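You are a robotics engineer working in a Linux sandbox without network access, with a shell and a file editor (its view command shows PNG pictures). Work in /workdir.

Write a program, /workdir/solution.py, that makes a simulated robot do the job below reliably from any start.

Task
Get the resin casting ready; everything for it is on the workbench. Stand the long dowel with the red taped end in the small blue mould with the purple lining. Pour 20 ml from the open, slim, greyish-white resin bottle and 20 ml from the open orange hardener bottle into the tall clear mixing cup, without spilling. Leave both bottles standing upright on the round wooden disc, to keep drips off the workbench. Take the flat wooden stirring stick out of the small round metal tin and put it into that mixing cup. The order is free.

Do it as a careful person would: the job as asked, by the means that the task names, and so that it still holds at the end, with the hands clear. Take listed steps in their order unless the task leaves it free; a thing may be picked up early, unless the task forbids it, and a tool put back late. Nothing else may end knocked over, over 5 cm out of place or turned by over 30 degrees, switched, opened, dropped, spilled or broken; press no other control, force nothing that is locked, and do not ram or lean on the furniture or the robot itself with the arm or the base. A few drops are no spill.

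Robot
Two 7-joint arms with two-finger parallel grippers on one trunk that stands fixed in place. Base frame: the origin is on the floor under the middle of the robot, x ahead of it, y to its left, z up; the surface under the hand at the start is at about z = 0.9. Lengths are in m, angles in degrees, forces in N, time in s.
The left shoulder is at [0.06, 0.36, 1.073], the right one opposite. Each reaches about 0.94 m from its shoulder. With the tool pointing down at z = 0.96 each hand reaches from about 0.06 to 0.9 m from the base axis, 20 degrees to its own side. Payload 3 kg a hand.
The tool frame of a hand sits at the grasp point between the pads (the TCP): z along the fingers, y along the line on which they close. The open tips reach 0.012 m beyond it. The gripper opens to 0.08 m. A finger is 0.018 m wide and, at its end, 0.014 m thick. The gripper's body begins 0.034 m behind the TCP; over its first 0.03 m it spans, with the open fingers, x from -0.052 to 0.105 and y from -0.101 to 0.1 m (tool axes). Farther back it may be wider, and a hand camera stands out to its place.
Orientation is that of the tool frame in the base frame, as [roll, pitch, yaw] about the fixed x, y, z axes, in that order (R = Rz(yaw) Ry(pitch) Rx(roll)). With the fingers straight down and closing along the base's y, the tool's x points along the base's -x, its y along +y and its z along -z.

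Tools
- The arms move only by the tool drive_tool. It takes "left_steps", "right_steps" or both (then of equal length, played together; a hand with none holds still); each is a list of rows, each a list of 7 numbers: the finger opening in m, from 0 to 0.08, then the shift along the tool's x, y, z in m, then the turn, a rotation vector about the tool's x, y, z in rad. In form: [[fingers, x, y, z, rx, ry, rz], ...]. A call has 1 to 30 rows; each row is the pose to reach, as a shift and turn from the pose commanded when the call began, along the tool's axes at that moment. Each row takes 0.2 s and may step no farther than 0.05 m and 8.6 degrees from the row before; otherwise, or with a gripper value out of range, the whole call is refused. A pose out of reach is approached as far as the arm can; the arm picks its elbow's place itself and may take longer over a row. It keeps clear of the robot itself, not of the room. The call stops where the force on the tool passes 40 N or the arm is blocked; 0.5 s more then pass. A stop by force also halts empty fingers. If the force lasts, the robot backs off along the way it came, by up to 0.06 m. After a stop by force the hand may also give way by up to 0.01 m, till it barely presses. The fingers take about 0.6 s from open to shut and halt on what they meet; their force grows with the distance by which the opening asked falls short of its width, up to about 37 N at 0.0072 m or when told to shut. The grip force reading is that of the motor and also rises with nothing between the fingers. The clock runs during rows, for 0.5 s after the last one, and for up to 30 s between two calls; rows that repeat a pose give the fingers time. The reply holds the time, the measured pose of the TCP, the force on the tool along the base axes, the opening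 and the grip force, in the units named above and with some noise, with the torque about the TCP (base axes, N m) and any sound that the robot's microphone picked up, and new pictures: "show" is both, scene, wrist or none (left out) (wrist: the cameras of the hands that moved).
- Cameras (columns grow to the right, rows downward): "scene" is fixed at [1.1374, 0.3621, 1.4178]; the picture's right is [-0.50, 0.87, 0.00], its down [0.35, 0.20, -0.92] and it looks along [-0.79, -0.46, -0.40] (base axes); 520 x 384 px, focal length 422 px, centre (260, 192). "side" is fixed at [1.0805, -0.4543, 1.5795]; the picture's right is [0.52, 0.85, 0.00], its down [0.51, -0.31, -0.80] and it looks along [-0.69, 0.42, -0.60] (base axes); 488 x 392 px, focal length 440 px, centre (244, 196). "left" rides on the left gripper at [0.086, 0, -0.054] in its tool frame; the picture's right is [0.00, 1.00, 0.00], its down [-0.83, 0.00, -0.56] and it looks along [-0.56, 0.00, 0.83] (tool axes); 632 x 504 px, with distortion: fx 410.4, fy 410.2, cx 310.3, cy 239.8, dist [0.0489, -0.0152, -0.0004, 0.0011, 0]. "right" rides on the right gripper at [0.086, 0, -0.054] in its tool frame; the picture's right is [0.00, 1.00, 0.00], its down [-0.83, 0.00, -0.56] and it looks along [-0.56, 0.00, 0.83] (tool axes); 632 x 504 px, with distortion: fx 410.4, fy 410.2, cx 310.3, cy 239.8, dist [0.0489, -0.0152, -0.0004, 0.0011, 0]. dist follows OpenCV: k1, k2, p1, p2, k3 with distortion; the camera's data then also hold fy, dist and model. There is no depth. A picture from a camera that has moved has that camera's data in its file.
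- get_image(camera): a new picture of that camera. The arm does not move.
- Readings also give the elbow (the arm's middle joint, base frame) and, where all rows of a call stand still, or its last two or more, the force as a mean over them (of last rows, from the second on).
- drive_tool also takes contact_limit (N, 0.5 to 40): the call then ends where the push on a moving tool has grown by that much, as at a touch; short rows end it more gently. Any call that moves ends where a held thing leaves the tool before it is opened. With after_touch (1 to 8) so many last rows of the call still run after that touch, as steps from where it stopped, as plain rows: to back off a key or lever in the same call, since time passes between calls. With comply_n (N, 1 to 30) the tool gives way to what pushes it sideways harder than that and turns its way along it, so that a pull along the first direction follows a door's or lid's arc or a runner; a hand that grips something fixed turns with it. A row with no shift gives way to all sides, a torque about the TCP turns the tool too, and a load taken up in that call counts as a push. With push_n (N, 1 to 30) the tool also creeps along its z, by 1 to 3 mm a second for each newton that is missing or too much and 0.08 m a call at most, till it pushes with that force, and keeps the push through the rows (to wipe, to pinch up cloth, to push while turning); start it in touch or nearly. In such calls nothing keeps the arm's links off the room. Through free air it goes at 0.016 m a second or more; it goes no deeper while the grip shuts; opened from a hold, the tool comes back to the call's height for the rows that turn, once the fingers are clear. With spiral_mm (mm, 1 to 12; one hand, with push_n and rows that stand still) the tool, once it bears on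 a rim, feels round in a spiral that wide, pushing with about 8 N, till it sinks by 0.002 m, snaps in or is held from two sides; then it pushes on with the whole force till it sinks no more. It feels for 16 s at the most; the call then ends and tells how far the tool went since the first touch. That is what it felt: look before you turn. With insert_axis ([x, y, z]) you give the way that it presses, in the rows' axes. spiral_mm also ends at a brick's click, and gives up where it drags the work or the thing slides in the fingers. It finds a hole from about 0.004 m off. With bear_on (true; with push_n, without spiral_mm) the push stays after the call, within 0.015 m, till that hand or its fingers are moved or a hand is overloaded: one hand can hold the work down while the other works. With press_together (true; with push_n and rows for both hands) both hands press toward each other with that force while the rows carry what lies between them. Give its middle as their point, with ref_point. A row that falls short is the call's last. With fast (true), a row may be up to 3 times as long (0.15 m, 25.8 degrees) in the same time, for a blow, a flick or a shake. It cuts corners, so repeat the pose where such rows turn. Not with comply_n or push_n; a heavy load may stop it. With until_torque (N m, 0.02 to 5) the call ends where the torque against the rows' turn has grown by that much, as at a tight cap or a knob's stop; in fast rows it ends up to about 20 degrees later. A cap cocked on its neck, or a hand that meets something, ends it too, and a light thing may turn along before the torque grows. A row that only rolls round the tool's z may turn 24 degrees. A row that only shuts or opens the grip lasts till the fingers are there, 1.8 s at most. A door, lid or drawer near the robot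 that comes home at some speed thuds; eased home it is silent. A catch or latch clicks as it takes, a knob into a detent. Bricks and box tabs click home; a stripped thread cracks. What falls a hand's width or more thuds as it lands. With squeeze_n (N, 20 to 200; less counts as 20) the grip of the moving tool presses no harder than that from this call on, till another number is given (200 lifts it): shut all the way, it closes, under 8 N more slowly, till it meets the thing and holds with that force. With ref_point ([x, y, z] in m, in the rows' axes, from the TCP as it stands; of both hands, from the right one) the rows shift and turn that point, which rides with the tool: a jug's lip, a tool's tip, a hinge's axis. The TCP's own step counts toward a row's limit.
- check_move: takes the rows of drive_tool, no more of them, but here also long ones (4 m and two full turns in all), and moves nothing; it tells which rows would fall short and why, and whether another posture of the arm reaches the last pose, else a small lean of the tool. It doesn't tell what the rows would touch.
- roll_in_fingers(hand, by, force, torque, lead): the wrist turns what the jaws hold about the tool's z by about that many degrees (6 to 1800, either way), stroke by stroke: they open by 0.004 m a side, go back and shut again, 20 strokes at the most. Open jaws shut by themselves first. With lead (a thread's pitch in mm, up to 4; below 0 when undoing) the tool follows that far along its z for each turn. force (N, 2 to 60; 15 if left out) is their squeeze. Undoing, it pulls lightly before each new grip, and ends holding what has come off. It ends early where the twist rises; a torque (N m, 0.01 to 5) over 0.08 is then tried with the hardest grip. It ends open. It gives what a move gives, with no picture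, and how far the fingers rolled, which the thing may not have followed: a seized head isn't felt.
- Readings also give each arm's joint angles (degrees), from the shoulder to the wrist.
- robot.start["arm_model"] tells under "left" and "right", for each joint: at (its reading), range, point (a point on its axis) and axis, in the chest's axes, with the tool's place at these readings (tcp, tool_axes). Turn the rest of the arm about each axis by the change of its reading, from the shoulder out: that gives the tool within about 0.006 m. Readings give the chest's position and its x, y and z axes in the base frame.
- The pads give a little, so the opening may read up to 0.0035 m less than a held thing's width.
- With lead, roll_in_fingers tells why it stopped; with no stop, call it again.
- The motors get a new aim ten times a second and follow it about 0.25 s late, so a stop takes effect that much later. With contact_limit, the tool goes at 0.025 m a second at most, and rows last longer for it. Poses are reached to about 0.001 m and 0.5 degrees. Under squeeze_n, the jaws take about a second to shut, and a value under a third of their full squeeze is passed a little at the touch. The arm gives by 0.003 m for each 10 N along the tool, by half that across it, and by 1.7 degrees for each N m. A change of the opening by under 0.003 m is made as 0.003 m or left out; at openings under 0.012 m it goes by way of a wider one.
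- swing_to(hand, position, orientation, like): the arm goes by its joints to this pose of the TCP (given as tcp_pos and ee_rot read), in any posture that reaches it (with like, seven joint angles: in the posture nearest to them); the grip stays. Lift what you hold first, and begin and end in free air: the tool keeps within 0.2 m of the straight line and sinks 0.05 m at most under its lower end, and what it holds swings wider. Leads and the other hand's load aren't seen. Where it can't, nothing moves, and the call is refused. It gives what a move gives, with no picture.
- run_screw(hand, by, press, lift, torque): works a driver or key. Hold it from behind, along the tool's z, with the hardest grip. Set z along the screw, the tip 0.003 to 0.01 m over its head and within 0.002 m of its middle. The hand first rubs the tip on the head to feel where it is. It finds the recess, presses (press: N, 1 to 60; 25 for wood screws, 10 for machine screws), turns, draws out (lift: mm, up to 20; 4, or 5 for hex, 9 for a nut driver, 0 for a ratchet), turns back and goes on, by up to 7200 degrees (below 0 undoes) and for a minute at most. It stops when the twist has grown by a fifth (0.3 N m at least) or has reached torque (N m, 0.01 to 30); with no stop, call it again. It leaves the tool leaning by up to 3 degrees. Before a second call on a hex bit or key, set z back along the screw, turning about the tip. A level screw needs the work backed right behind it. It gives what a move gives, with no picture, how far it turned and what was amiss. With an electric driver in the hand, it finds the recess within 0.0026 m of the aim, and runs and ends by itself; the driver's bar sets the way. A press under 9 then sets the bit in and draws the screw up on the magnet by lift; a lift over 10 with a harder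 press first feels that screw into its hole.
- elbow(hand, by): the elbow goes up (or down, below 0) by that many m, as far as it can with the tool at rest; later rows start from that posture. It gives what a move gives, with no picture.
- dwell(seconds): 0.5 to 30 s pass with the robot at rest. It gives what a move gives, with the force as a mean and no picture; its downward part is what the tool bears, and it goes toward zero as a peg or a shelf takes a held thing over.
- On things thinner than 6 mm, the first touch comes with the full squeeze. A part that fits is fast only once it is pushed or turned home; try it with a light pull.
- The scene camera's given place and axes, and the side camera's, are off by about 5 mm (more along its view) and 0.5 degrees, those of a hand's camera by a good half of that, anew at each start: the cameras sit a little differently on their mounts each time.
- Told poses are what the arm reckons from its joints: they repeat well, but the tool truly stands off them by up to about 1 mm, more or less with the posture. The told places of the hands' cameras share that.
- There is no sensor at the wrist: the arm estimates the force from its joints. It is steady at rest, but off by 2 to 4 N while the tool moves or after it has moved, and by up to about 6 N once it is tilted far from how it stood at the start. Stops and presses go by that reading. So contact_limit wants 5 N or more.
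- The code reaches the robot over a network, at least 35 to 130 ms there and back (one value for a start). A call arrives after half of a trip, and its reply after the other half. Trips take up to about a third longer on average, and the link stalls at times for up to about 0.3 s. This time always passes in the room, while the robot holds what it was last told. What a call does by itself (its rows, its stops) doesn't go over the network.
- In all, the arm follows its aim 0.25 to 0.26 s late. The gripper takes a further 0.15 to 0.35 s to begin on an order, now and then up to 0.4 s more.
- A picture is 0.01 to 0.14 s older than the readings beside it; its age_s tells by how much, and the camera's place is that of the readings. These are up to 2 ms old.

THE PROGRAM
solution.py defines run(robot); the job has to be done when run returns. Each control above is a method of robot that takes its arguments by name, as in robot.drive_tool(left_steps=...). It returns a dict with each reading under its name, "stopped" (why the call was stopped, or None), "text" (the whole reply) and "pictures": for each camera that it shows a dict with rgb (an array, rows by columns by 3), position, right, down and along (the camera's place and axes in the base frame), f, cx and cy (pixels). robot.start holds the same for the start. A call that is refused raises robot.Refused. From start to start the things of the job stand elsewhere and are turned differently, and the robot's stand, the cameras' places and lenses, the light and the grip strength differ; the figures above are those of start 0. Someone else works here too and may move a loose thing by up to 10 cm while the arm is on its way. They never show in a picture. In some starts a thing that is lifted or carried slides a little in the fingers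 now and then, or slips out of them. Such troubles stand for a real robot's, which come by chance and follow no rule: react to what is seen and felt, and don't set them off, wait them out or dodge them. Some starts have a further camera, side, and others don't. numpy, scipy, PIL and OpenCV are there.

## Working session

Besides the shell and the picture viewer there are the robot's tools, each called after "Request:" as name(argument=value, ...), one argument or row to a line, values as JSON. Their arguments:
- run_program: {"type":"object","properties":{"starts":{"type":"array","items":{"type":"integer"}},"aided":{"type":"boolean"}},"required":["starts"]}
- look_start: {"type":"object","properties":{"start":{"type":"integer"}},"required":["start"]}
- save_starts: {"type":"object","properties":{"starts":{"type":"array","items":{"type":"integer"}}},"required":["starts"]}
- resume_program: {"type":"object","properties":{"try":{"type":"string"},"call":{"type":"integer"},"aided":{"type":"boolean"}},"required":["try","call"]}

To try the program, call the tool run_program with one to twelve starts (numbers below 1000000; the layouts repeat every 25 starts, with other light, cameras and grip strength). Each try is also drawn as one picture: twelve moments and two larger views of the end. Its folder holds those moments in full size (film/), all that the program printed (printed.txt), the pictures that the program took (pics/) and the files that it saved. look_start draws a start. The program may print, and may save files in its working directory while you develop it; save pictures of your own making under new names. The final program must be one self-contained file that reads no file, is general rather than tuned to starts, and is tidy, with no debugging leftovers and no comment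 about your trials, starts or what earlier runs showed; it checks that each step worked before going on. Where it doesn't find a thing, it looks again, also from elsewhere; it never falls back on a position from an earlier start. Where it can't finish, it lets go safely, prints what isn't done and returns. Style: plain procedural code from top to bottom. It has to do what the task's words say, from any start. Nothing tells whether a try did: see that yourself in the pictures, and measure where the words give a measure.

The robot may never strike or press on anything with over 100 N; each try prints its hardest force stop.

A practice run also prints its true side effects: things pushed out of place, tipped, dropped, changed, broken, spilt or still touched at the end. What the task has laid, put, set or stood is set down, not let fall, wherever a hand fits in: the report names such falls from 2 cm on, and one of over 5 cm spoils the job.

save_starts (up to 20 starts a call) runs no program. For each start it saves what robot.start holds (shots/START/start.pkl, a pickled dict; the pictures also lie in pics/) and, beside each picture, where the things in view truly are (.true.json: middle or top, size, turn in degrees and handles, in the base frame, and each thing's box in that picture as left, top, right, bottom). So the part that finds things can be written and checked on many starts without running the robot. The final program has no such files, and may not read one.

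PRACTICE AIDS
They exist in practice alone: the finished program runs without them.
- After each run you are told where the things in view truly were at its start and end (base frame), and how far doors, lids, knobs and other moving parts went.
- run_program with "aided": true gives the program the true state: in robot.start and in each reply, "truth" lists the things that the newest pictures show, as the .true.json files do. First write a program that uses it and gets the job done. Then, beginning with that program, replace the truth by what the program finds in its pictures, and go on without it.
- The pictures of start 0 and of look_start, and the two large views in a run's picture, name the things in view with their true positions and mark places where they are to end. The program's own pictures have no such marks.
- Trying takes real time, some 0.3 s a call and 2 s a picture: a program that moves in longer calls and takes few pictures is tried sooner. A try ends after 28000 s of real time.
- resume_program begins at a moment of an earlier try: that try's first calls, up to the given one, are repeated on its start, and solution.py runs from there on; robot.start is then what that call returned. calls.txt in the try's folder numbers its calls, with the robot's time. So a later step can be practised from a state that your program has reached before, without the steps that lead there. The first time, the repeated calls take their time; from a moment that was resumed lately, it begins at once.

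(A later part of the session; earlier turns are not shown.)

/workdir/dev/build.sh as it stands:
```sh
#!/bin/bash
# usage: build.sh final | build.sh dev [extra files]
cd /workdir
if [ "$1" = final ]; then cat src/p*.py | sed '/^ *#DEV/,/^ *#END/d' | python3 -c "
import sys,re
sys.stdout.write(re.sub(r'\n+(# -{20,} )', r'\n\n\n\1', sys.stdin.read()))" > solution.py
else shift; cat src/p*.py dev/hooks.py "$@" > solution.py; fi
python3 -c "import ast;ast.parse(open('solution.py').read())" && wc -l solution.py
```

```bash
cd /workdir; dev/build.sh final; diff solution.py dev/final_v2.py; cp solution.py dev/final_v3.py; sed -n 1,600p solution.py
```

```text
1635 solution.py
1378c1378
<     for spot, tilt, flip in product(range(25, 221, 5), (-26, -13, 0, 13, 26), (0, 180)):
---
>     for spot, tilt, flip in product(range(25, 221, 15), (-26, -13, 0, 13, 26), (0, 180)):
"""Get the resin casting ready.

Both hand cameras survey the workbench before each step, to find the things and to see what is done.
The right arm pours from each bottle, reading the amount off the level in the bottle, and stands it on the disc.
Then the stirring stick goes into the mixing cup and the dowel into the mould, with the free hand looking on.
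Lengths are in m, angles in degrees and volumes in ml, unless a name or a comment says otherwise.
"""
from collections import Counter
from itertools import product
from types import SimpleNamespace

import cv2
import numpy as np
from scipy import ndimage
from scipy.optimize import least_squares
from scipy.spatial import cKDTree
from scipy.spatial.transform import Rotation

BENCH = 0.9
BACK = -0.16  # no part of an arm may go farther back, where the shelf is
WORK_AREA = (0.15, 0.95, -0.7, 0.7)
CELL = 0.005
HOVER, SURVEY_HEIGHT = 1.2, 1.28
CAMERA = np.array([0.086, 0.0, -0.054])
UP = np.array([0.0, 0.0, 1.0])
NOTHING = np.zeros((0, 3))
HANDS = ('left', 'right')

# Sizes of the things. An outline lists (radius, height) of a round thing from its foot to its top.
BOTTLE = np.array([(0.019, 0.0), (0.021, 0.003), (0.021, 0.096), (0.0115, 0.105), (0.0115, 0.1195)])
CUP_RADIUS, CUP_HEIGHT = 0.0375, 0.0945
DISC_RADIUS, DISC_HEIGHT = 0.11, 0.018
TIN_RADIUS, TIN_HEIGHT = 0.027, 0.068
MOULD_RADIUS, MOULD_TOP = 0.024, 0.05
DOWEL_LENGTH, DOWEL_RADIUS, TAPE_LENGTH = 0.24, 0.0035, 0.05
STICK_LENGTH, STICK_WIDTH = 0.114, 0.01

# The least score at which a thing counts as found.
SURE = {'cup': 0.6, 'disc': 0.45, 'tin': 0.35, 'mould': 0.25, 'resin': 0.6, 'hardener': 0.55,
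        'stick': 0.5, 'dowel': 0.4, 'standing dowel': 0.6}

# Where the left hand takes its survey pictures, as (x, y, azimuth, pitch); the right hand mirrors it.
SURVEY = [(0.50, 0.45, 80, 90), (0.42, 0.52, 0, 110), (0.42, 0.32, 0, 110), (0.40, 0.10, 0, 110), (0.52, 0.05, 70, 90),
          (0.58, 0.05, 0, 90), (0.60, 0.25, 0, 90), (0.58, 0.45, 0, 90), (0.50, 0.45, -90, 90), (0.38, 0.63, -50, 90)]


# ---------------------------------------------------------------- geometry

def unit(v):
    v = np.asarray(v, float)
    return v / np.linalg.norm(v, axis=-1, keepdims=True)


def turn(axis, degrees):
    return cv2.Rodrigues(unit(axis) * np.radians(degrees))[0]


def rotvec(matrix):
    return Rotation.from_matrix(matrix).as_rotvec()


def heading(azimuth):
    return np.array([np.cos(np.radians(azimuth)), np.sin(np.radians(azimuth)), 0.0])


def bearing(v):
    return np.degrees(np.arctan2(v[1], v[0]))


def at_height(xy, z):
    return np.array([xy[0], xy[1], z])


def aim(azimuth, pitch):
    """Tool axes with the fingers along azimuth, pitch below the level; under 90 the camera is underneath."""
    return turn(UP, azimuth) @ turn([0, 1, 0], pitch - 90) @ np.diag([-1.0, 1.0, -1.0])


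def frame(position, axes):
    """A pose as a 4 x 4 matrix."""
    pose = np.eye(4)
    pose[:3, :3], pose[:3, 3] = axes, position
    return pose


def shifted(pose, by):
    return frame(pose[:3, 3] + by, pose[:3, :3])


def raised(pose, z):
    return frame(at_height(pose[:3, 3], z), pose[:3, :3])


def carried(pose, points):
    """Points given in a pose's own axes, in the axes in which that pose is given."""
    return np.asarray(points) @ pose[:3, :3].T + pose[:3, 3]


def gap(a, b):
    """The distance and the angle between two poses."""
    return np.linalg.norm(a[:3, 3] - b[:3, 3]), np.degrees(np.linalg.norm(rotvec(a[:3, :3].T @ b[:3, :3])))


def in_steps(path, length, angle):
    """The poses that lead from a path's first pose through the others, in steps of at most this length and angle."""
    poses = []
    for a, b in zip(path, path[1:]):
        count = max(1, int(np.ceil(max(np.divide(gap(a, b), (length, angle))) - 1e-6)))
        shift, spin = b[:3, 3] - a[:3, 3], rotvec(a[:3, :3].T @ b[:3, :3])
        poses += [frame(a[:3, 3] + k * shift, a[:3, :3] @ cv2.Rodrigues(k * spin)[0]) for k in np.arange(1, count + 1) / count]
    return poses


def apart(a, b):
    """The distance between places as seen from above."""
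    return np.linalg.norm((a - b)[..., :2], axis=-1)


def variants(middle, spans, counts):
    """All combinations of values that lie evenly within spans of the middle ones, as rows."""
    values = [np.linspace(m - s, m + s, n) for m, s, n in zip(middle, spans, counts)]
    return np.stack(np.meshgrid(*values), -1).reshape(-1, len(values))


def slides(pivot, changes):
    """Poses that shift a thing and turn it about a pivot; a change is a shift, then turns about z, y and x."""
    poses = np.tile(np.eye(4), (len(changes), 1, 1))
    poses[:, :3, :3] = Rotation.from_euler('zyx', changes[:, 3:], degrees=True).as_matrix()
    poses[:, :3, 3] = pivot + changes[:, :3] - poses[:, :3, :3] @ pivot
    return poses


def circle(centre, radius, count=72):
    a = np.linspace(0, 2 * np.pi, count, endpoint=False)
    return np.asarray(centre) + radius * np.stack([np.cos(a), np.sin(a), 0 * a], -1)


# ---------------------------------------------------------------- pictures

def make_view(shot, opening, mount):
    """A hand camera's picture with its log colours and a mask that leaves out the fingers."""
    rows, cols = np.indices(shot['rgb'].shape[:2])
    f, cx, cy = shot['f'], shot['cx'], shot['cy']
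    covered = (rows > cy + 0.24 * f) & (np.abs(cols - cx) > f * (5 * opening - 0.08))
    view = {'rgb': shot['rgb'], 'free': (~covered).astype(np.float32),
            'log': np.log(cv2.GaussianBlur(shot['rgb'].astype(np.float32), (0, 0), 0.7) + 6),
            'K': np.array([[f, 0, cx], [0, shot.get('fy', f), cy], [0, 0, 1]]),
            'dist': np.array(shot.get('dist', np.zeros(5)), float),
            'told': (np.array(shot['position']), np.stack([shot[k] for k in ('right', 'down', 'along')], -1))}
    view['eye'], view['axes'] = mounted(view, mount)
    return view


def mounted(view, mount):
    """The camera's place and axes, with the shift and turn by which it sits off its told place."""
    eye, axes = view['told']
    return eye + axes @ mount[:3], axes @ cv2.Rodrigues(mount[3:])[0]


def project(view, points):
    """Pixels of points; those far outside the field of view land outside the picture."""
    p = (np.asarray(points) - view['eye']) @ view['axes']
    z = np.maximum(p[..., 2], 1e-4)
    x, y = np.clip(p[..., 0] / z, -1.3, 1.3), np.clip(p[..., 1] / z, -1.3, 1.3)
    k1, k2, p1, p2, k3 = view['dist']
    r = x * x + y * y
    g = 1 + r * (k1 + r * (k2 + r * k3))
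    K = view['K']
    return np.stack([K[0, 2] + K[0, 0] * (x * g + 2 * p1 * x * y + p2 * (r + 2 * x * x)),
                     K[1, 2] + K[1, 1] * (y * g + p1 * (r + 2 * y * y) + 2 * p2 * x * y)], -1).astype(np.float32)


def hide(view, points):
    """Leave the part of a view that a thing with these points covers out of its mask."""
    cv2.fillConvexPoly(view['free'], cv2.convexHull(project(view, points).astype(np.int32)), 0)


def rays(view, pixels):
    """Directions, in the camera's axes, in which it sees these pixels."""
    xy = cv2.undistortPoints(np.asarray(pixels, float).reshape(-1, 1, 2), view['K'], view['dist'])[:, 0]
    return np.c_[xy, np.ones(len(xy))]


def on_plane(eye, directions, z):
    return eye + directions * ((z - eye[..., 2]) / directions[:, 2])[:, None]


def sample(image, pixels):
    """The image's values at an array of pixels of any shape; 0 outside the picture."""
    flat = pixels.reshape(-1, pixels.shape[-2], 2)
    values = cv2.remap(image, flat[..., 0], flat[..., 1], cv2.INTER_LINEAR)
    return values.reshape(pixels.shape[:-1] + image.shape[2:])


def level_grid(area, step, z):
    """Points of a level plane over area = (x from, x to, y from, y to); rows go along x."""
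    x, y = np.meshgrid(np.arange(area[0], area[1], step), np.arange(area[2], area[3], step), indexing='ij')
    return np.stack([x, y, np.full_like(x, z)], -1).astype(np.float32)


def around(xy, reach):
    return xy[0] - reach, xy[0] + reach, xy[1] - reach, xy[1] + reach


def bench_marks(view):
    """Stains and holes of the bench top: their places, descriptors and viewing rays."""
    grid = level_grid(WORK_AREA, 0.001, BENCH)
    pixels = project(view, grid)
    seen = cv2.erode((sample(view['free'], pixels) > 0.99).astype(np.uint8), np.ones((21, 21)))
    grey = view['log'].mean(-1)
    detail = sample(grey - cv2.GaussianBlur(grey, (0, 0), 12), pixels)
    points, descriptors = cv2.SIFT_create(600, contrastThreshold=0.03).detectAndCompute(
        np.clip(128 + 300 * detail, 0, 255).astype(np.uint8), seen)
    if len(points) < 2:
        return None
    places = np.array([(WORK_AREA[0] + 0.001 * k.pt[1], WORK_AREA[2] + 0.001 * k.pt[0], BENCH) for k in points])
    return places, descriptors, rays(view, project(view, places))


def calibrate(views):
    """Find how a hand camera sits on its mount, so that all its views agree about the bench top."""
    marks = [bench_marks(view) for view in views]
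    pairs = []
    for i, a in enumerate(marks):
        for j, b in enumerate(marks[:i]):
            if a is not None and b is not None:
                near = np.linalg.norm(a[0][:, None] - b[0][None], axis=-1) < 0.025
                pairs += [(i, j, a[2][m[0].queryIdx], b[2][m[0].trainIdx])
                          for m in cv2.BFMatcher().knnMatch(a[1], b[1], 1, mask=near.astype(np.uint8))
                          if m and m[0].distance < 200]
    if len(pairs) < 60:
        return np.zeros(6)
    first, second, rays_first, rays_second = map(np.array, zip(*pairs))
    spread = np.repeat([0.003, 0.005], 3)

    def misfit(x):
        eyes, axes = map(np.array, zip(*[mounted(view, x) for view in views]))
        a = on_plane(eyes[first], np.einsum('nij,nj->ni', axes[first], rays_first), BENCH)
        b = on_plane(eyes[second], np.einsum('nij,nj->ni', axes[second], rays_second), BENCH)
        return np.r_[(a - b)[:, :2].ravel(), 0.0005 * x / spread]

    x = np.zeros(6)
    for scale in (0.003, 0.0007):
        x = least_squares(misfit, x, loss='cauchy', f_scale=scale, x_scale=spread).x
    return x


def bench_colour(views):
    """The bench top's median log colour in these views of one camera."""
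    grid = level_grid((0.28, 0.9, -0.5, 0.5), 0.01, BENCH)
    values = []
    for view in views:
        pixels = project(view, grid)
        values.append(sample(view['log'], pixels)[sample(view['free'], pixels) > 0.99])
    return np.median(np.vstack(values), 0)


def tint(view, bench):
    """Add brightness, red over green and green over blue, all reckoned from the bench top's."""
    colour = view['log'] - bench
    view['light'] = colour.mean(-1)
    view['red'] = colour[..., 0] - colour[..., 1]
    view['yellow'] = colour[..., 1] - colour[..., 2]


def above(value, low, high):
    """Rises from 0 at low to 1 at high."""
    return np.clip((value - low) / (high - low), 0, 1)


def blur(image, sigma):
    return cv2.GaussianBlur(image, (0, 0), sigma)


def edge_layers(view):
    """The strength of a view's edges, from coarse to fine."""
    edges = np.tanh(np.sqrt(np.square(np.gradient(view['log'], axis=(0, 1))).sum((0, 3))) / 0.1)
    return [blur(edges, sigma) - blur(edges, 3 * sigma + 2) for sigma in (4, 2, 1)]


def likeness(patterns, pattern):
    """From -1 to 1: how much each of some patterns is like a given one."""
    return unit(patterns - patterns.mean(-1, keepdims=True)) @ unit(pattern - pattern.mean())


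# ---------------------------------------------------------------- finding things

def ring_kernel(radius, step, width):
    """Weights along a ring, and the ring's outward direction along rows and columns."""
    n = int((radius + 3 * width) / step) + 1
    rows, cols = np.mgrid[-n:n + 1, -n:n + 1] * step
    r = np.hypot(rows, cols) + 1e-9
    weight = np.exp(-0.5 * ((r - radius) / width) ** 2)
    return [(weight * k / weight.sum()).astype(np.float32) for k in (1, rows / r, cols / r)]


def ring_mean(image, radius, step, width=None):
    return cv2.filter2D(image, -1, ring_kernel(radius, step, width or 0.7 * step)[0], borderType=cv2.BORDER_CONSTANT)


def ring_edge(image, seen, radius, step, contrast):
    """From -1 to 1: how much of a ring round each point is an edge with the higher values outside."""
    image = blur(image, 0.7)
    slopes = np.gradient(image)
    size = np.hypot(*slopes) + contrast
    kernels = ring_kernel(radius, step, 0.7 * step)[1:]
    return sum(cv2.filter2D(s * seen / size, -1, k, borderType=cv2.BORDER_CONSTANT) for s, k in zip(slopes, kernels))


def cup_evidence(view, pixels, seen, step):
    """The cup's rim is a thin, bluish line."""
    blue = sample(-view['red'] - view['yellow'], pixels)
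    line = np.tanh((blur(blue, 0.0007 / step) - blur(blue, 0.002 / step)) / 0.012) * seen
    inner, rim, outer = (ring_mean(line, CUP_RADIUS + d, step) for d in (-0.003, 0, 0.003))
    return rim - np.maximum(inner, outer)


def disc_evidence(view, pixels, seen, step):
    """The disc's top is lighter than its side and its shadow."""
    return -ring_edge(sample(view['light'], pixels), seen, DISC_RADIUS - 0.001, step, 0.02)


def tin_evidence(view, pixels, seen, step):
    """The tin's mouth is dark and colourless."""
    dark = sample(above(view['light'], -0.8, -1.2) * above(view['yellow'], -0.6, -0.45), pixels) * seen
    edge = ring_edge(sample(view['light'], pixels), seen, TIN_RADIUS - 0.001, step, 0.05)
    return np.maximum(edge, 0) * ring_mean(dark, 0.017, step, 0.004)


def mould_evidence(view, pixels, seen, step):
    """The mould's lining is a purple ring round a dark hole."""
    purple = sample(above(view['yellow'], -0.5, -0.7) * above(view['red'], -0.05, 0.1), pixels) * seen
    dark = sample(above(view['light'], -0.6, -1.1), pixels) * seen
    ring = ring_mean(purple, 0.0205, step, 0.002) - ring_mean(purple, 0.028, step, 0.002)
    return ring * ring_mean(dark, 0.005, step, 0.003)


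RINGS = {'cup': (cup_evidence, (CUP_RADIUS, CUP_HEIGHT), 0.001),
         'disc': (disc_evidence, (DISC_RADIUS, DISC_HEIGHT), 0.0015),
         'tin': (tin_evidence, (TIN_RADIUS, TIN_HEIGHT), 0.001),
         'mould': (mould_evidence, (MOULD_RADIUS, MOULD_TOP - 0.002), 0.001)}


def best_place(total, weight, grid, least):
    """The place with the best mean evidence, and that evidence; a place seen less than least times scores lower."""
    score = total / np.maximum(weight, least)
    place = grid[np.unravel_index(np.argmax(score), score.shape)]
    return at_height(place, BENCH).astype(float), float(score.max())


def find_ring(name, views, area, least):
    """The foot of a round thing, found by the ring that its top makes at its own height."""
    evidence, (radius, height), step = RINGS[name]
    grid = level_grid(np.add(area, np.array([-1, 1, -1, 1]) * radius), step, BENCH + height)
    total, weight = np.zeros((2,) + grid.shape[:2])
    for view in views:
        pixels = project(view, grid)
        seen = cv2.erode((sample(view['free'], pixels) > 0.99).astype(np.float32), np.ones((7, 7)))
        if min(seen.any(0).sum(), seen.any(1).sum()) > 5:
            box = ndimage.find_objects(seen.astype(int))[0]
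            total[box] += evidence(view, pixels[box], seen[box], step)
            weight[box] += ring_mean(seen[box], radius, step)
    inner = (slice(int(radius / step), -int(radius / step)),) * 2
    return best_place(total[inner], weight[inner], grid[inner], least)


def bottle_cue(name, view):
    """From 0 to 1 for each pixel: how much it looks like the lower part of that bottle."""
    red, yellow = view['red'], view['yellow']
    if name == 'resin':
        return above(red, -0.11, -0.18) * above(red, -0.45, -0.35) * above(yellow, -0.12, -0.2) * above(yellow, -0.6, -0.45)
    return above(red, 0.1, 0.22) * above(red, 0.95, 0.75) * above(yellow, -0.15, 0.0)


def find_bottle(name, views, area, least, ground):
    """The foot of a slim upright column of the bottle's colour, with other colours beside and before it."""
    grid = level_grid(area, 0.003, ground)
    heights = (0.01, 0.03, 0.05, 0.07, 0.09) if name == 'resin' else (0.008, 0.018, 0.028)
    total, weight = np.zeros((2,) + grid.shape[:2])
    for view in views:
        cue = blur(bottle_cue(name, view), 1.0)
        front = unit((view['eye'] - grid) * [1, 1, 0] + 1e-6)
        side = np.cross(front, UP)

        def shade(across, ahead, levels):
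            return np.mean([sample(cue, project(view, grid + across * side + ahead * front + h * UP)) for h in levels], 0)

        seen = np.prod([sample(view['free'], project(view, grid + h * UP)) for h in (heights[0], heights[-1])], 0)
        inside = (shade(0.013, 0, heights) + shade(-0.013, 0, heights) + shade(0, 0.014, heights[:1])) / 3
        outside = (shade(0.028, 0, heights[::2]) + shade(-0.028, 0, heights[::2]) + shade(0, 0.03, [0])) / 3
        total += seen * (inside - 1.2 * outside)
        weight += seen
    foot, score = best_place(total, weight, grid, least)
    return fit_bottle(name, views, at_height(foot, ground)), score


def bottle_outline(foot, axis, eye, radius, heights):
    """Points on the outline of a bottle's body as seen from eye, and the outward direction at each.

    foot and axis may hold many poses. The points go up both sides, then along the front of the foot."""
    foot, axis = foot[..., None, :], axis[..., None, :]
    offset = eye - foot
    front = offset - (offset * axis).sum(-1, keepdims=True) * axis
    graze = np.arccos(np.minimum(radius / np.linalg.norm(front, axis=-1, keepdims=True), 1))
    front = unit(front)
    side = np.cross(axis, front)
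    share = np.r_[np.ones(len(heights)), -np.ones(len(heights)), np.linspace(-0.7, 0.7, 9)][:, None]
    level = np.r_[heights, heights, np.full(9, 0.0012)][:, None]
    on_foot = (np.abs(share) < 1)
    radial = np.cos(share * graze) * front + np.sin(share * graze) * side
    points = foot + level * axis + (radius - 0.0008 * on_foot) * radial
    out = unit(np.cross(np.where(on_foot, np.cross(axis, radial), axis), points - eye))
    return points, out * np.sign((out * (radial - on_foot * axis)).sum(-1, keepdims=True))


def outline_fit(name, view, foot, axis, width):
    """For each point of a bottle's outline: how clear its edge is in the picture, and whether it is in view."""
    if name == 'resin':
        image, radius, heights = -view['red'] - view['yellow'], BOTTLE[1, 0], np.linspace(0.006, 0.07, 12)
    else:
        image, radius, heights = view['red'] + 0.5 * view['yellow'], BOTTLE[1, 0] - 0.0005, np.linspace(0.005, 0.035, 12)
    points, out = bottle_outline(foot, axis, view['eye'], radius, heights)
    out = out * width * np.linalg.norm(points - view['eye'], axis=-1, keepdims=True) / view['K'][0, 0]
    inner, outer = project(view, points - out), project(view, points + out)
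    image = blur(image, 0.5 * width)
    seen = (sample(view['free'], inner) > 0.99) & (sample(view['free'], outer) > 0.99)
    return np.tanh((sample(image, inner) - sample(image, outer)) / 0.25) * seen, seen


def fit_bottle(name, views, foot):
    """Refine a standing bottle's place by its outline."""
    for reach, width in ((0.008, 3.0), (0.002, 1.5)):
        feet = level_grid(around(foot, reach), reach / 6, foot[2]).reshape(-1, 3)
        score = sum(outline_fit(name, view, feet, UP[None], width)[0].mean(-1) for view in views)
        foot = feet[np.argmax(score)].astype(float)
    return foot


def find(name, views, area, ground=BENCH):
    """The foot of one of the round things and how sure that is, from 0 to 1."""
    least = min(2.5, 0.8 * len(views))
    return find_ring(name, views, area, least) if name in RINGS else find_bottle(name, views, area, least, ground)


def strip(view, image, starts, ends, shares, offset):
    """The image along segments and to either side of them by offset, and which of these points are in view."""
    points = starts[:, None] + shares[:, None] * (ends - starts)[:, None]
    side = offset * unit(np.cross((ends - starts)[:, None], points - view['eye']))
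    pixels = [project(view, points + k * side) for k in (0, -1, 1)]
    return *(sample(image, p) for p in pixels), sample(view['free'], pixels[0]) > 0.99


def ridge(view, starts, ends, shares, offset):
    """From 0 to 1 along segments: how much their colour differs, in the same way, from that on both sides."""
    mid, left, right, seen = strip(view, view['log'], starts, ends, shares, offset)
    return np.tanh(np.sqrt(np.maximum(((mid - left) * (mid - right)).sum(-1), 0)) / 0.3) * seen, seen


def tape_cue(view):
    return above(view['red'], 0.3, 0.7) * above(view['yellow'], 0.0, -0.15)


def dowel_fit(views, tips, ends, least=1.5):
    """For segments from the taped tip to the bare end: how well the tape with its ends, and the bare wood, show along them."""
    taped = TAPE_LENGTH / DOWEL_LENGTH
    near = np.array([0.004, 0.009, 0.014])
    tape, tape_seen, wood, wood_seen = np.zeros((4, len(tips)))
    for view in views:
        red = tape_cue(view)
        mid, left, right, seen = strip(view, red, tips, ends, np.linspace(0.01, taped - 0.01, 10), 0.008)
        inner, outer = (strip(view, red, tips, ends, np.r_[sign * near, taped - sign * near], 0.008) for sign in (1, -1))
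        seen = np.c_[seen, inner[3] & outer[3]]
        tape += (np.c_[mid - np.maximum(left, right), inner[0] - outer[0]] * seen).mean(-1)
        tape_seen += seen.mean(-1)
        shaft, seen = ridge(view, tips, ends, np.linspace(taped + 0.02, 0.99, 24), 0.0055)
        wood += shaft.mean(-1)
        wood_seen += seen.mean(-1)
    return tape / np.maximum(tape_seen, least), wood / np.maximum(wood_seen, least)


def find_dowel(views):
    """The taped tip and the bare end of the dowel where it lies, and how sure that is."""
    grid = level_grid(WORK_AREA, 0.002, BENCH + DOWEL_RADIUS)
    reds, seens = zip(*[(sample(tape_cue(v), p), sample(v['free'], p)) for v in views for p in [project(v, grid)]])
    labels, count = ndimage.label(np.sum(np.multiply(reds, seens), 0) > 0.3 * np.maximum(np.sum(seens, 0), 1))
    best = (None, None, 0.0)
    for label in range(1, count + 1):
        blob = grid[labels == label]
        if not 25 < len(blob) < 300:
            continue
        ways = np.array([heading(a) for a in np.arange(0, 360, 0.5)])
        tips = blob.mean(0) - 0.5 * TAPE_LENGTH * ways
        k = np.argmax(np.sum(dowel_fit(views, tips, tips + DOWEL_LENGTH * ways), 0))
        tip, way = tips[k], ways[k]
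        for reach in (0.006, 0.002):
            ahead, near, far = variants([0] * 3, [reach] * 3, [9] * 3).T[..., None]
            side = np.cross(UP, way)
            tips, ways = tip + ahead * way + near * side, unit(DOWEL_LENGTH * way + (far - near) * side)
            tape, wood = dowel_fit(views, tips, tips + DOWEL_LENGTH * ways)
            k = np.argmax(tape + wood)
            tip, way = tips[k], ways[k]
        if min(tape[k], wood[k]) > best[2]:
            best = (tip, tip + DOWEL_LENGTH * way, min(tape[k], wood[k]))
    return best


def stick_fit(views, feet, ways, facing):
    """For sticks with a flat face toward facing: how clear the edges are of the half that is away from the foot."""
    across = unit(np.cross(ways, facing))[:, None]
    line = feet[:, None] + np.linspace(0.06, STICK_LENGTH - 0.006, 10)[:, None] * ways[:, None]
    tip = (feet + STICK_LENGTH * ways)[:, None]
    edges = np.concatenate([line + 0.5 * STICK_WIDTH * across, line - 0.5 * STICK_WIDTH * across, tip, tip], 1)
    out = np.concatenate([across.repeat(10, 1), -across.repeat(10, 1), ways[:, None].repeat(2, 1)], 1)
    total, weight = np.zeros((2, len(feet)))
    for view in views:
        inner, outer = project(view, edges - 0.0015 * out), project(view, edges + 0.0015 * out)
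        wood = above(sample(view['light'], inner), -1.1, -0.8) * above(sample(view['yellow'], inner), -0.3, -0.2)
        step = np.linalg.norm(sample(view['log'], inner) - sample(view['log'], outer), axis=-1)
        seen = (sample(view['free'], inner) > 0.99) & (sample(view['free'], outer) > 0.99)
        total += (np.tanh(step / 0.25) * wood * seen).mean(-1)
        weight += seen.mean(-1)
    return total / np.maximum(weight, min(1.5, 0.8 * len(views)))


def find_stick(views, tin):
    """The foot and direction of the stick that leans on the tin's rim, and how sure that is."""
    best = np.array([180.0, 0.0, 68.0, TIN_RADIUS - 0.005])
    for spans, counts in (((180, 30, 18, 0), (91, 7, 10, 1)), ((4, 10, 6, 0.003), (9, 9, 9, 5))):
        tries = variants(best, spans, counts)
        on_rim, skew, slope = np.radians(np.minimum(tries[:, :3], [720, 90, 89])).T
        rests = tin + np.stack([np.cos(on_rim), np.sin(on_rim), 0 * slope], -1) * tries[:, 3:] + TIN_HEIGHT * UP
        ways = np.stack([np.cos(on_rim + skew) * np.cos(slope), np.sin(on_rim + skew) * np.cos(slope), np.sin(slope)], -1)
        feet = rests - ways * (TIN_HEIGHT - 0.003) / ways[:, 2:]
        score = stick_fit(views, feet, ways, UP) * (apart(feet, tin) < TIN_RADIUS)
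        k = np.argmax(score)
        best = tries[k]
    return feet[k], ways[k], float(score[k])


def find_standing_dowel(views, mould):
    """The tip and the upper end of the dowel where it leans in the mould, and how sure that is."""
    best = np.array([180.0, 30.0, 0.0, 0.0])
    for spans, counts in (((180, 20, 0, 0), (241, 21, 1, 1)), ((4, 4, 0.006, 0.006), (9, 9, 5, 5))):
        tries = variants(best, spans, counts)
        azimuth, lean = np.radians(tries[:, :2]).T
        ways = np.stack([np.cos(azimuth) * np.sin(lean), np.sin(azimuth) * np.sin(lean), np.cos(lean)], -1)
        tips = mould + np.c_[tries[:, 2:], np.full(len(tries), 0.033)] - 0.018 * ways
        score = dowel_fit(views, tips, tips + DOWEL_LENGTH * ways)[1]
        k = np.argmax(score)
        best = tries[k]
    return tips[k], tips[k] + DOWEL_LENGTH * ways[k], float(score[k])


def ground_cues(view):
    """Masks of the pixels that show the bench top's wood, and of those that show it or blue paper on it."""
    red, yellow, light = view['red'], view['yellow'], view['light']
    wood = (np.abs(red - 0.01) < 0.14) & (np.abs(yellow - 0.06) < 0.24) & (light > -0.9)
    glare = (np.abs(red) < 0.12) & (yellow > -0.24) & (yellow < 0) & (light > 0.1)
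    paper = (np.abs(red + 0.52) < 0.1) & (np.abs(yellow + 0.47) < 0.1) & (light > -0.4)
    return [cv2.morphologyEx(mask.astype(np.float32), cv2.MORPH_OPEN, np.ones((7, 7))) * view['free']
            for mask in (wood | glare, wood | glare | paper)]


def find_clutter(views):
    """Points that fill what stands on the bench: a place is empty where some view looks through it onto the ground."""
    floor = level_grid(WORK_AREA, CELL, BENCH)
    woods, grounds = zip(*[ground_cues(view) for view in views])
    bare = np.sum([sample(wood, project(view, floor)) for view, wood in zip(views, woods)], 0) > 1.5
    outline = cv2.convexHull(cv2.findNonZero(ndimage.binary_opening(bare, iterations=3).astype(np.uint8)))
    bench = cv2.erode(cv2.fillConvexPoly(np.zeros(bare.shape, np.float32), outline, 1), np.ones((5, 5)))
    points, rising = [], bench > 0
    for height in np.arange(0.02, 0.17, 0.01):
        grid = floor + height * UP
        empty, seen = np.zeros((2,) + bare.shape)
        for view, ground in zip(views, grounds):
            pixels = project(view, grid)
            behind = grid + (grid - view['eye']) * height / (view['eye'][2] - BENCH - height)
            cells = ((behind - floor[0, 0])[..., 1::-1] / CELL).astype(np.float32)
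            empty += sample(ground, pixels)
            seen += sample(view['free'], pixels) * sample(bench, cells)
        filled = rising & (seen > (0.5 if points else 1.5)) & (empty < 0.5)
        points.append(grid[filled])
        rising = ndimage.binary_dilation(filled, iterations=2)
    return np.vstack(points)


# ---------------------------------------------------------------- planning

def box_shell(*spans):
    """Points on the faces of a box, given by its spans along x, y and z."""
    points = np.stack(np.meshgrid(*[np.linspace(a, b, int((b - a) / 0.014) + 2) for a, b in spans]), -1).reshape(-1, 3)
    return points[np.isclose(points[..., None], spans).any((1, 2))]


def column(foot, radius, height):
    """Points on the wall of an upright cylinder."""
    return np.vstack([circle(foot + h * UP, radius, int(700 * radius)) for h in np.arange(height, 0, -0.01)])


def without(points, foot, radius):
```

Request:
run_program(
  starts=[123,127,138,140,142,130,134,128],
)

```text
start 123: the program ran to its end; ended at 775 s after 471 calls; force stops 0; side effects: none; picture: runs/026_start123/film.png
truly, at the start (base frame, m): taped dowel middle [0.538, 0.247, 0.903], turned -3.0 degrees; silicone mould middle [0.448, 0.053, 0.931], turned 90.0 degrees; resin bottle middle [0.371, -0.202, 0.96], turned 110.0 degrees; mixing cup middle [0.594, -0.119, 0.947], turned 18.0 degrees; round table top middle [0.428, -0.432, 0.909], turned -154.0 degrees; hardener bottle middle [0.701, -0.186, 0.96], turned 87.0 degrees; stirring stick middle [0.621, 0.181, 0.954], turned 85.0 degrees; putty scrap middle [0.686, -0.244, 0.901], turned 62.0 degrees; bottle cap middle [0.75, -0.35, 0.908], turned 90.0 degrees; resin box lid middle [0.474, 0.329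, 1.042], turned to 36.5 degrees (shut 0.0, open 170.0); bottle cap middle [0.75, -0.42, 0.908], turned 90.0 degrees; masking tape middle [0.7, -0.55, 0.917], turned 90.0 degrees; crumpled cling film middle [0.448, 0.048, 0.918]; plywood offcut middle [0.465, 0.091, 0.906], turned 94.0 degrees; stick tin middle [0.61, 0.17, 0.934], turned 90.0 degrees; resin box middle [0.473, 0.329, 0.963], turned 60.0 degrees
truly, at the end (base frame, m): taped dowel middle [0.481, 0.109, 1.011], turned -120.0 degrees; silicone mould middle [0.447, 0.052, 0.931], turned 90.0 degrees; resin bottle middle [0.386, -0.408, 0.978], turned 95.0 degrees; mixing cup middle [0.594, -0.119, 0.947], turned 18.0 degrees; round table top middle [0.428, -0.432, 0.909], turned -154.0 degrees; hardener bottle middle [0.476, -0.433, 0.978], turned -153.0 degrees; stirring stick middle [0.598, -0.121, 0.961], turned 74.0 degrees; resin box lid middle [0.474, 0.329, 1.042], turned to 36.5 degrees (shut 0.0, open 170.0); tape scrap middle [0.405, 0.571, 0.911], turned 26.0 degrees; sheathing tape middle [0.48, -0.65, 0.93], turned 90.0 degrees; paint stand middle [0.309, 0.638, 0.925], turned 82.0 degrees; paint stand middle [0.459, 0.586, 0.925], turned 24.0 degrees; paint stand middle [0.428, 0.67, 0.924], turned 102.0 degrees; resin box middle [0.473, 0.329, 0.963], turned 60.0 degrees
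truly, parts that move: resin box lid turns from 0 (shut) to 170 (open) degrees: 36.5 at the start, 36.5 to 36.5 on the way, 36.5 at the end
Poured 20.9 ml of resin.
Poured 20.6 ml of hardener.

start 127: the program ran to its end; ended at 802 s after 475 calls; force stops 0; side effects: none; picture: runs/026_start127/film.png
truly, at the start (base frame, m): taped dowel middle [0.341, 0.451, 0.903], turned -153.0 degrees; silicone mould middle [0.398, 0.053, 0.931], turned 90.0 degrees; resin bottle middle [0.39, -0.2, 0.96], turned -14.0 degrees; mixing cup middle [0.59, -0.132, 0.947], turned -138.0 degrees; round table top middle [0.459, -0.443, 0.909], turned -94.0 degrees; hardener bottle middle [0.811, -0.186, 0.96], turned 7.0 degrees; stirring stick middle [0.571, 0.181, 0.954], turned 85.0 degrees; resin box lid middle [0.424, 0.329, 1.042], turned to 36.5 degrees (shut 0.0, open 170.0); stick tin middle [0.56, 0.17, 0.934], turned 90.0 degrees; measuring cup middle [0.569, 0.082, 0.916], turned -120.0 degrees; measuring cup middle [0.575, 0.014, 0.916], turned 110.0 degrees; crumpled cling film middle [0.398, 0.048, 0.918]; plywood offcut middle [0.415, 0.091, 0.906], turned 94.0 degrees; putty plug middle [0.771, 0.095, 1.007], turned 90.0 degrees; resin box middle [0.423, 0.329, 0.963], turned 60.0 degrees; vase middle [0.771, 0.095, 0.96], turned 90.0 degrees
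truly, at the end (base frame, m): taped dowel middle [0.341, 0.022, 1.011], turned 30.0 degrees; silicone mould middle [0.399, 0.054, 0.931], turned 90.0 degrees; resin bottle middle [0.419, -0.418, 0.978], turned 31.0 degrees; mixing cup middle [0.59, -0.132, 0.947], turned -138.0 degrees; round table top middle [0.459, -0.443, 0.909], turned -94.0 degrees; hardener bottle middle [0.501, -0.466, 0.978], turned 37.0 degrees; stirring stick middle [0.589, -0.131, 0.961], turned -117.0 degrees; resin box lid middle [0.424, 0.329, 1.042], turned to 36.5 degrees (shut 0.0, open 170.0); sheathing tape middle [0.43, -0.65, 0.93], turned 90.0 degrees; paint stand middle [0.409, 0.586, 0.925], turned 24.0 degrees; tape scrap middle [0.355, 0.571, 0.911], turned 26.0 degrees; paint stand middle [0.378, 0.67, 0.924], turned 102.0 degrees; paint stand middle [0.259, 0.638, 0.925], turned 82.0 degrees; resin box middle [0.423, 0.329, 0.963], turned 60.0 degrees
truly, parts that move: resin box lid turns from 0 (shut) to 170 (open) degrees: 36.5 at the start, 36.5 to 36.5 on the way, 36.5 at the end
Poured 21.6 ml of resin.
Poured 20.6 ml of hardener.

start 138: the program ran to its end; ended at 805 s after 484 calls; force stops 0; side effects: none; picture: runs/026_start138/film.png
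truly, at the start (base frame, m): taped dowel middle [0.327, 0.476, 0.903], turned -4.0 degrees; silicone mould middle [0.397, 0.104, 0.931], turned 90.0 degrees; resin bottle middle [0.465, -0.177, 0.96], turned -128.0 degrees; mixing cup middle [0.737, -0.038, 0.947], turned -70.0 degrees; round table top middle [0.386, -0.384, 0.909], turned -122.0 degrees; hardener bottle middle [0.62, -0.269, 0.96], turned -35.0 degrees; stirring stick middle [0.571, 0.231, 0.954], turned 85.0 degrees; putty plug middle [0.77, 0.145, 1.007], turned 90.0 degrees; stick tin middle [0.56, 0.22, 0.934], turned 90.0 degrees; vase middle [0.77, 0.145, 0.96], turned 90.0 degrees; resin box lid middle [0.424, 0.379, 1.042], turned to 36.5 degrees (shut 0.0, open 170.0); measuring cup middle [0.568, 0.132, 0.916], turned -120.0 degrees; bottle cap middle [0.7, -0.3, 0.908], turned 90.0 degrees; measuring cup middle [0.574, 0.064, 0.916], turned 110.0 degrees; bottle cap middle [0.7, -0.37, 0.908], turned 90.0 degrees; putty scrap middle [0.636, -0.194, 0.901], turned 62.0 degrees
truly, at the end (base frame, m): taped dowel middle [0.415, 0.167, 1.011], turned -105.0 degrees; silicone mould middle [0.397, 0.104, 0.931], turned 90.0 degrees; resin bottle middle [0.346, -0.358, 0.978], turned -98.0 degrees; mixing cup middle [0.737, -0.038, 0.947], turned -70.0 degrees; round table top middle [0.386, -0.384, 0.909], turned -122.0 degrees; hardener bottle middle [0.435, -0.384, 0.978], turned 39.0 degrees; stirring stick middle [0.749, -0.045, 0.958], turned -33.0 degrees; resin box lid middle [0.424, 0.379, 1.042], turned to 36.5 degrees (shut 0.0, open 170.0); sheathing tape middle [0.43, -0.6, 0.93], turned 90.0 degrees; resin box middle [0.423, 0.38, 0.963], turned 60.0 degrees; tape scrap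 middle [0.355, 0.621, 0.911], turned 26.0 degrees; paint stand middle [0.409, 0.636, 0.925], turned 24.0 degrees; paint stand middle [0.259, 0.688, 0.925], turned 82.0 degrees
truly, parts that move: resin box lid turns from 0 (shut) to 170 (open) degrees: 36.5 at the start, 36.5 to 36.5 on the way, 36.5 at the end
Poured 21.1 ml of resin.
Poured 20.6 ml of hardener.

start 140: the program ran to its end; ended at 907 s after 560 calls; force stops 0; side effects: none; picture: runs/026_start140/film.png
truly, at the start (base frame, m): taped dowel middle [0.563, 0.434, 0.903], turned 75.0 degrees; silicone mould middle [0.448, 0.153, 0.931], turned 90.0 degrees; resin bottle middle [0.669, -0.217, 0.96], turned 138.0 degrees; mixing cup middle [0.759, -0.011, 0.947], turned -84.0 degrees; round table top middle [0.371, -0.299, 0.909], turned 172.0 degrees; hardener bottle middle [0.741, -0.154, 0.96], turned 151.0 degrees; stirring stick middle [0.621, 0.281, 0.954], turned 85.0 degrees; resin box lid middle [0.474, 0.429, 1.042], turned to 36.5 degrees (shut 0.0, open 170.0); stick tin middle [0.61, 0.27, 0.934], turned 90.0 degrees; putty plug middle [0.82, 0.195, 1.007], turned 90.0 degrees; measuring cup middle [0.619, 0.182, 0.916], turned -120.0 degrees; resin box middle [0.473, 0.429, 0.963], turned 60.0 degrees; measuring cup middle [0.625, 0.114, 0.916], turned 110.0 degrees; plywood offcut middle [0.465, 0.191, 0.906], turned 94.0 degrees; crumpled cling film middle [0.448, 0.148, 0.918]; vase middle [0.82, 0.195, 0.96], turned 90.0 degrees
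truly, at the end (base frame, m): taped dowel middle [0.465, 0.217, 1.011], turned -105.0 degrees; silicone mould middle [0.447, 0.152, 0.931], turned 89.0 degrees; resin bottle middle [0.328, -0.288, 0.978], turned -41.0 degrees; mixing cup middle [0.759, -0.011, 0.947], turned -84.0 degrees; round table top middle [0.371, -0.299, 0.909], turned 172.0 degrees; hardener bottle middle [0.418, -0.287, 0.978], turned -89.0 degrees; stirring stick middle [0.758, -0.005, 0.955], turned 104.0 degrees; resin box lid middle [0.474, 0.429, 1.042], turned to 36.5 degrees (shut 0.0, open 170.0); resin box middle [0.473, 0.429, 0.963], turned 60.0 degrees; sheathing tape middle [0.48, -0.55, 0.93], turned 90.0 degrees; tape measure middle [0.38, -0.73, 0.933], turned 110.0 degrees; tape scrap middle [0.405, 0.671, 0.911], turned 26.0 degrees; paint stand middle [0.459, 0.686, 0.925], turned 24.0 degrees
truly, parts that move: resin box lid turns from 0 (shut) to 170 (open) degrees: 36.5 at the start, 36.5 to 36.5 on the way, 36.5 at the end
Poured 19.9 ml of resin.
Poured 21.6 ml of hardener.

start 142: the program ran to its end; ended at 811 s after 480 calls; force stops 0; side effects: none; picture: runs/026_start142/film.png
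truly, at the start (base frame, m): taped dowel middle [0.326, 0.37, 0.903], turned 105.0 degrees; silicone mould middle [0.398, 0.103, 0.931], turned 90.0 degrees; resin bottle middle [0.461, -0.184, 0.96], turned 79.0 degrees; mixing cup middle [0.68, -0.014, 0.947], turned 180.0 degrees; round table top middle [0.393, -0.38, 0.909], turned 146.0 degrees; hardener bottle middle [0.596, -0.285, 0.96], turned -29.0 degrees; stirring stick middle [0.571, 0.231, 0.954], turned 85.0 degrees; resin box lid middle [0.424, 0.379, 1.042], turned to 36.5 degrees (shut 0.0, open 170.0); stick tin middle [0.56, 0.22, 0.934], turned 90.0 degrees; crumpled cling film middle [0.398, 0.098, 0.918]; plywood offcut middle [0.415, 0.141, 0.906], turned 94.0 degrees; measuring cup middle [0.569, 0.132, 0.916], turned -120.0 degrees; resin box middle [0.423, 0.379, 0.963], turned 60.0 degrees; measuring cup middle [0.575, 0.064, 0.916], turned 110.0 degrees; putty plug middle [0.771, 0.145, 1.007], turned 90.0 degrees
truly, at the end (base frame, m): taped dowel middle [0.339, 0.121, 1.011], turned -15.0 degrees; silicone mould middle [0.402, 0.103, 0.931], turned 91.0 degrees; resin bottle middle [0.354, -0.355, 0.978], turned 124.0 degrees; mixing cup middle [0.68, -0.014, 0.947], turned 180.0 degrees; round table top middle [0.393, -0.38, 0.909], turned 146.0 degrees; hardener bottle middle [0.441, -0.392, 0.978], turned 31.0 degrees; stirring stick middle [0.692, -0.017, 0.958], turned -16.0 degrees; resin box lid middle [0.424, 0.379, 1.042], turned to 36.5 degrees (shut 0.0, open 170.0); sheathing tape middle [0.43, -0.6, 0.93], turned 90.0 degrees; resin box middle [0.423, 0.379, 0.963], turned 60.0 degrees; tape scrap middle [0.355, 0.621, 0.911], turned 26.0 degrees; paint stand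 middle [0.409, 0.636, 0.925], turned 24.0 degrees; paint stand middle [0.259, 0.688, 0.925], turned 82.0 degrees
truly, parts that move: resin box lid turns from 0 (shut) to 170 (open) degrees: 36.5 at the start, 36.5 to 36.5 on the way, 36.5 at the end
Poured 20.4 ml of resin.
Poured 20.4 ml of hardener.

start 130: the program ran to its end; ended at 786 s after 490 calls; force stops 0; side effects: none; picture: runs/026_start130/film.png
truly, at the start (base frame, m): taped dowel middle [0.362, 0.282, 0.903], turned -7.0 degrees; silicone mould middle [0.398, 0.103, 0.931], turned 90.0 degrees; resin bottle middle [0.603, -0.283, 0.96], turned 155.0 degrees; mixing cup middle [0.565, -0.042, 0.947], turned -175.0 degrees; round table top middle [0.359, -0.38, 0.909], turned 90.0 degrees; hardener bottle middle [0.667, -0.029, 0.96], turned 39.0 degrees; stirring stick middle [0.571, 0.231, 0.954], turned 85.0 degrees; resin box lid middle [0.424, 0.379, 1.042], turned to 36.5 degrees (shut 0.0, open 170.0); stick tin middle [0.56, 0.22, 0.934], turned 90.0 degrees; crumpled cling film middle [0.398, 0.098, 0.918]; plywood offcut middle [0.415, 0.141, 0.906], turned 94.0 degrees; resin box middle [0.423, 0.379, 0.963], turned 60.0 degrees; measuring cup middle [0.569, 0.132, 0.916], turned -120.0 degrees; bottle cap middle [0.7, -0.3, 0.908], turned 90.0 degrees; putty scrap middle [0.636, -0.194, 0.901], turned 62.0 degrees; bottle cap middle [0.7, -0.37, 0.908], turned 90.0 degrees
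truly, at the end (base frame, m): taped dowel middle [0.339, 0.138, 1.011], turned -30.0 degrees; silicone mould middle [0.397, 0.103, 0.931], turned 90.0 degrees; resin bottle middle [0.315, -0.366, 0.978], turned -86.0 degrees; mixing cup middle [0.565, -0.042, 0.947], turned -175.0 degrees; round table top middle [0.359, -0.38, 0.909], turned 90.0 degrees; hardener bottle middle [0.406, -0.367, 0.978], turned 70.0 degrees; stirring stick middle [0.579, -0.042, 0.958], turned -4.0 degrees; resin box lid middle [0.424, 0.379, 1.042], turned to 36.5 degrees (shut 0.0, open 170.0); sheathing tape middle [0.43, -0.6, 0.93], turned 90.0 degrees; resin box middle [0.423, 0.379, 0.963], turned 60.0 degrees; tape scrap middle [0.355, 0.621, 0.911], turned 26.0 degrees; paint stand middle [0.409, 0.636, 0.925], turned 24.0 degrees
truly, parts that move: resin box lid turns from 0 (shut) to 170 (open) degrees: 36.5 at the start, 36.5 to 36.5 on the way, 36.5 at the end
Poured 21.4 ml of resin.
Poured 20.1 ml of hardener.

start 134: the program ran to its end; ended at 992 s after 573 calls; force stops 0; side effects: none; picture: runs/026_start134/film.png
truly, at the start (base frame, m): taped dowel middle [0.399, 0.25, 0.903], turned -176.0 degrees; silicone mould middle [0.397, 0.054, 0.931], turned 90.0 degrees; resin bottle middle [0.51, -0.32, 0.96], turned 179.0 degrees; mixing cup middle [0.74, -0.106, 0.947], turned 99.0 degrees; round table top middle [0.33, -0.378, 0.909], turned 2.0 degrees; hardener bottle middle [0.498, -0.07, 0.96], turned -125.0 degrees; stirring stick middle [0.571, 0.181, 0.954], turned 85.0 degrees; resin box lid middle [0.424, 0.329, 1.042], turned to 36.5 degrees (shut 0.0, open 170.0); putty scrap middle [0.636, -0.244, 0.901], turned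 62.0 degrees; bottle cap middle [0.7, -0.35, 0.908], turned 90.0 degrees; bottle cap middle [0.7, -0.42, 0.908], turned 90.0 degrees; stick tin middle [0.56, 0.17, 0.934], turned 90.0 degrees; resin box middle [0.423, 0.33, 0.963], turned 60.0 degrees; crumpled cling film middle [0.398, 0.049, 0.918]; plywood offcut middle [0.414, 0.091, 0.906], turned 94.0 degrees; measuring cup middle [0.568, 0.082, 0.916], turned -120.0 degrees
truly, at the end (base frame, m): taped dowel middle [0.38, 0.114, 1.011], turned -74.0 degrees; silicone mould middle [0.398, 0.051, 0.931], turned 91.0 degrees; resin bottle middle [0.283, -0.365, 0.978], turned -92.0 degrees; mixing cup middle [0.74, -0.106, 0.947], turned 99.0 degrees; round table top middle [0.33, -0.378, 0.909], turned 2.0 degrees; hardener bottle middle [0.376, -0.391, 0.978], turned -92.0 degrees; stirring stick middle [0.73, -0.1, 0.957], turned 157.0 degrees; resin box lid middle [0.424, 0.329, 1.042], turned to 36.5 degrees (shut 0.0, open 170.0); sheathing tape middle [0.43, -0.65, 0.93], turned 90.0 degrees; paint stand middle [0.409, 0.586, 0.925], turned 24.0 degrees; tape scrap middle [0.355, 0.571, 0.911], turned 26.0 degrees; paint stand middle [0.377, 0.67, 0.924], turned 102.0 degrees; paint stand middle [0.259, 0.638, 0.925], turned 82.0 degrees; resin box middle [0.423, 0.33, 0.963], turned 60.0 degrees
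truly, parts that move: resin box lid turns from 0 (shut) to 170 (open) degrees: 36.5 at the start, 36.5 to 36.5 on the way, 36.5 at the end
Poured 20.1 ml of resin.
Poured 19.6 ml of hardener.

start 128: the program ran to its end; ended at 790 s after 482 calls; force stops 0; side effects: none; picture: runs/026_start128/film.png
truly, at the start (base frame, m): taped dowel middle [0.507, 0.319, 0.903], turned -91.0 degrees; silicone mould middle [0.398, 0.053, 0.931], turned 90.0 degrees; resin bottle middle [0.489, -0.223, 0.96], turned -160.0 degrees; mixing cup middle [0.717, -0.12, 0.947], turned 100.0 degrees; round table top middle [0.373, -0.419, 0.909], turned 42.0 degrees; hardener bottle middle [0.603, -0.372, 0.96], turned 99.0 degrees; stirring stick middle [0.571, 0.181, 0.954], turned 85.0 degrees; putty plug middle [0.771, 0.095, 1.007], turned 90.0 degrees; stick tin middle [0.56, 0.17, 0.934], turned 90.0 degrees; resin box lid middle [0.424, 0.329, 1.042], turned to 36.5 degrees (shut 0.0, open 170.0); measuring cup middle [0.569, 0.082, 0.916], turned -120.0 degrees; vase middle [0.771, 0.095, 0.96], turned 90.0 degrees; putty scrap middle [0.636, -0.244, 0.901], turned 62.0 degrees; measuring cup middle [0.575, 0.014, 0.916], turned 110.0 degrees; bottle cap middle [0.7, -0.35, 0.908], turned 90.0 degrees; bottle cap middle [0.7, -0.42, 0.908], turned 90.0 degrees
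truly, at the end (base frame, m): taped dowel middle [0.464, 0.053, 1.011], turned -180.0 degrees; silicone mould middle [0.398, 0.053, 0.931], turned 90.0 degrees; resin bottle middle [0.332, -0.395, 0.978], turned -101.0 degrees; mixing cup middle [0.717, -0.12, 0.947], turned 100.0 degrees; round table top middle [0.373, -0.419, 0.909], turned 42.0 degrees; hardener bottle middle [0.421, -0.407, 0.978], turned -81.0 degrees; stirring stick middle [0.725, -0.126, 0.957], turned -40.0 degrees; resin box lid middle [0.424, 0.329, 1.042], turned to 36.5 degrees (shut 0.0, open 170.0); sheathing tape middle [0.43, -0.65, 0.93], turned 90.0 degrees; paint stand middle [0.409, 0.586, 0.925], turned 24.0 degrees; tape scrap middle [0.355, 0.571, 0.911], turned 26.0 degrees; paint stand middle [0.378, 0.67, 0.924], turned 102.0 degrees; paint stand middle [0.259, 0.638, 0.925], turned 82.0 degrees; resin box middle [0.423, 0.329, 0.963], turned 60.0 degrees
truly, parts that move: resin box lid turns from 0 (shut) to 170 (open) degrees: 36.5 at the start, 36.5 to 36.5 on the way, 36.5 at the end
Poured 21.1 ml of resin.
Poured 20.6 ml of hardener.
```

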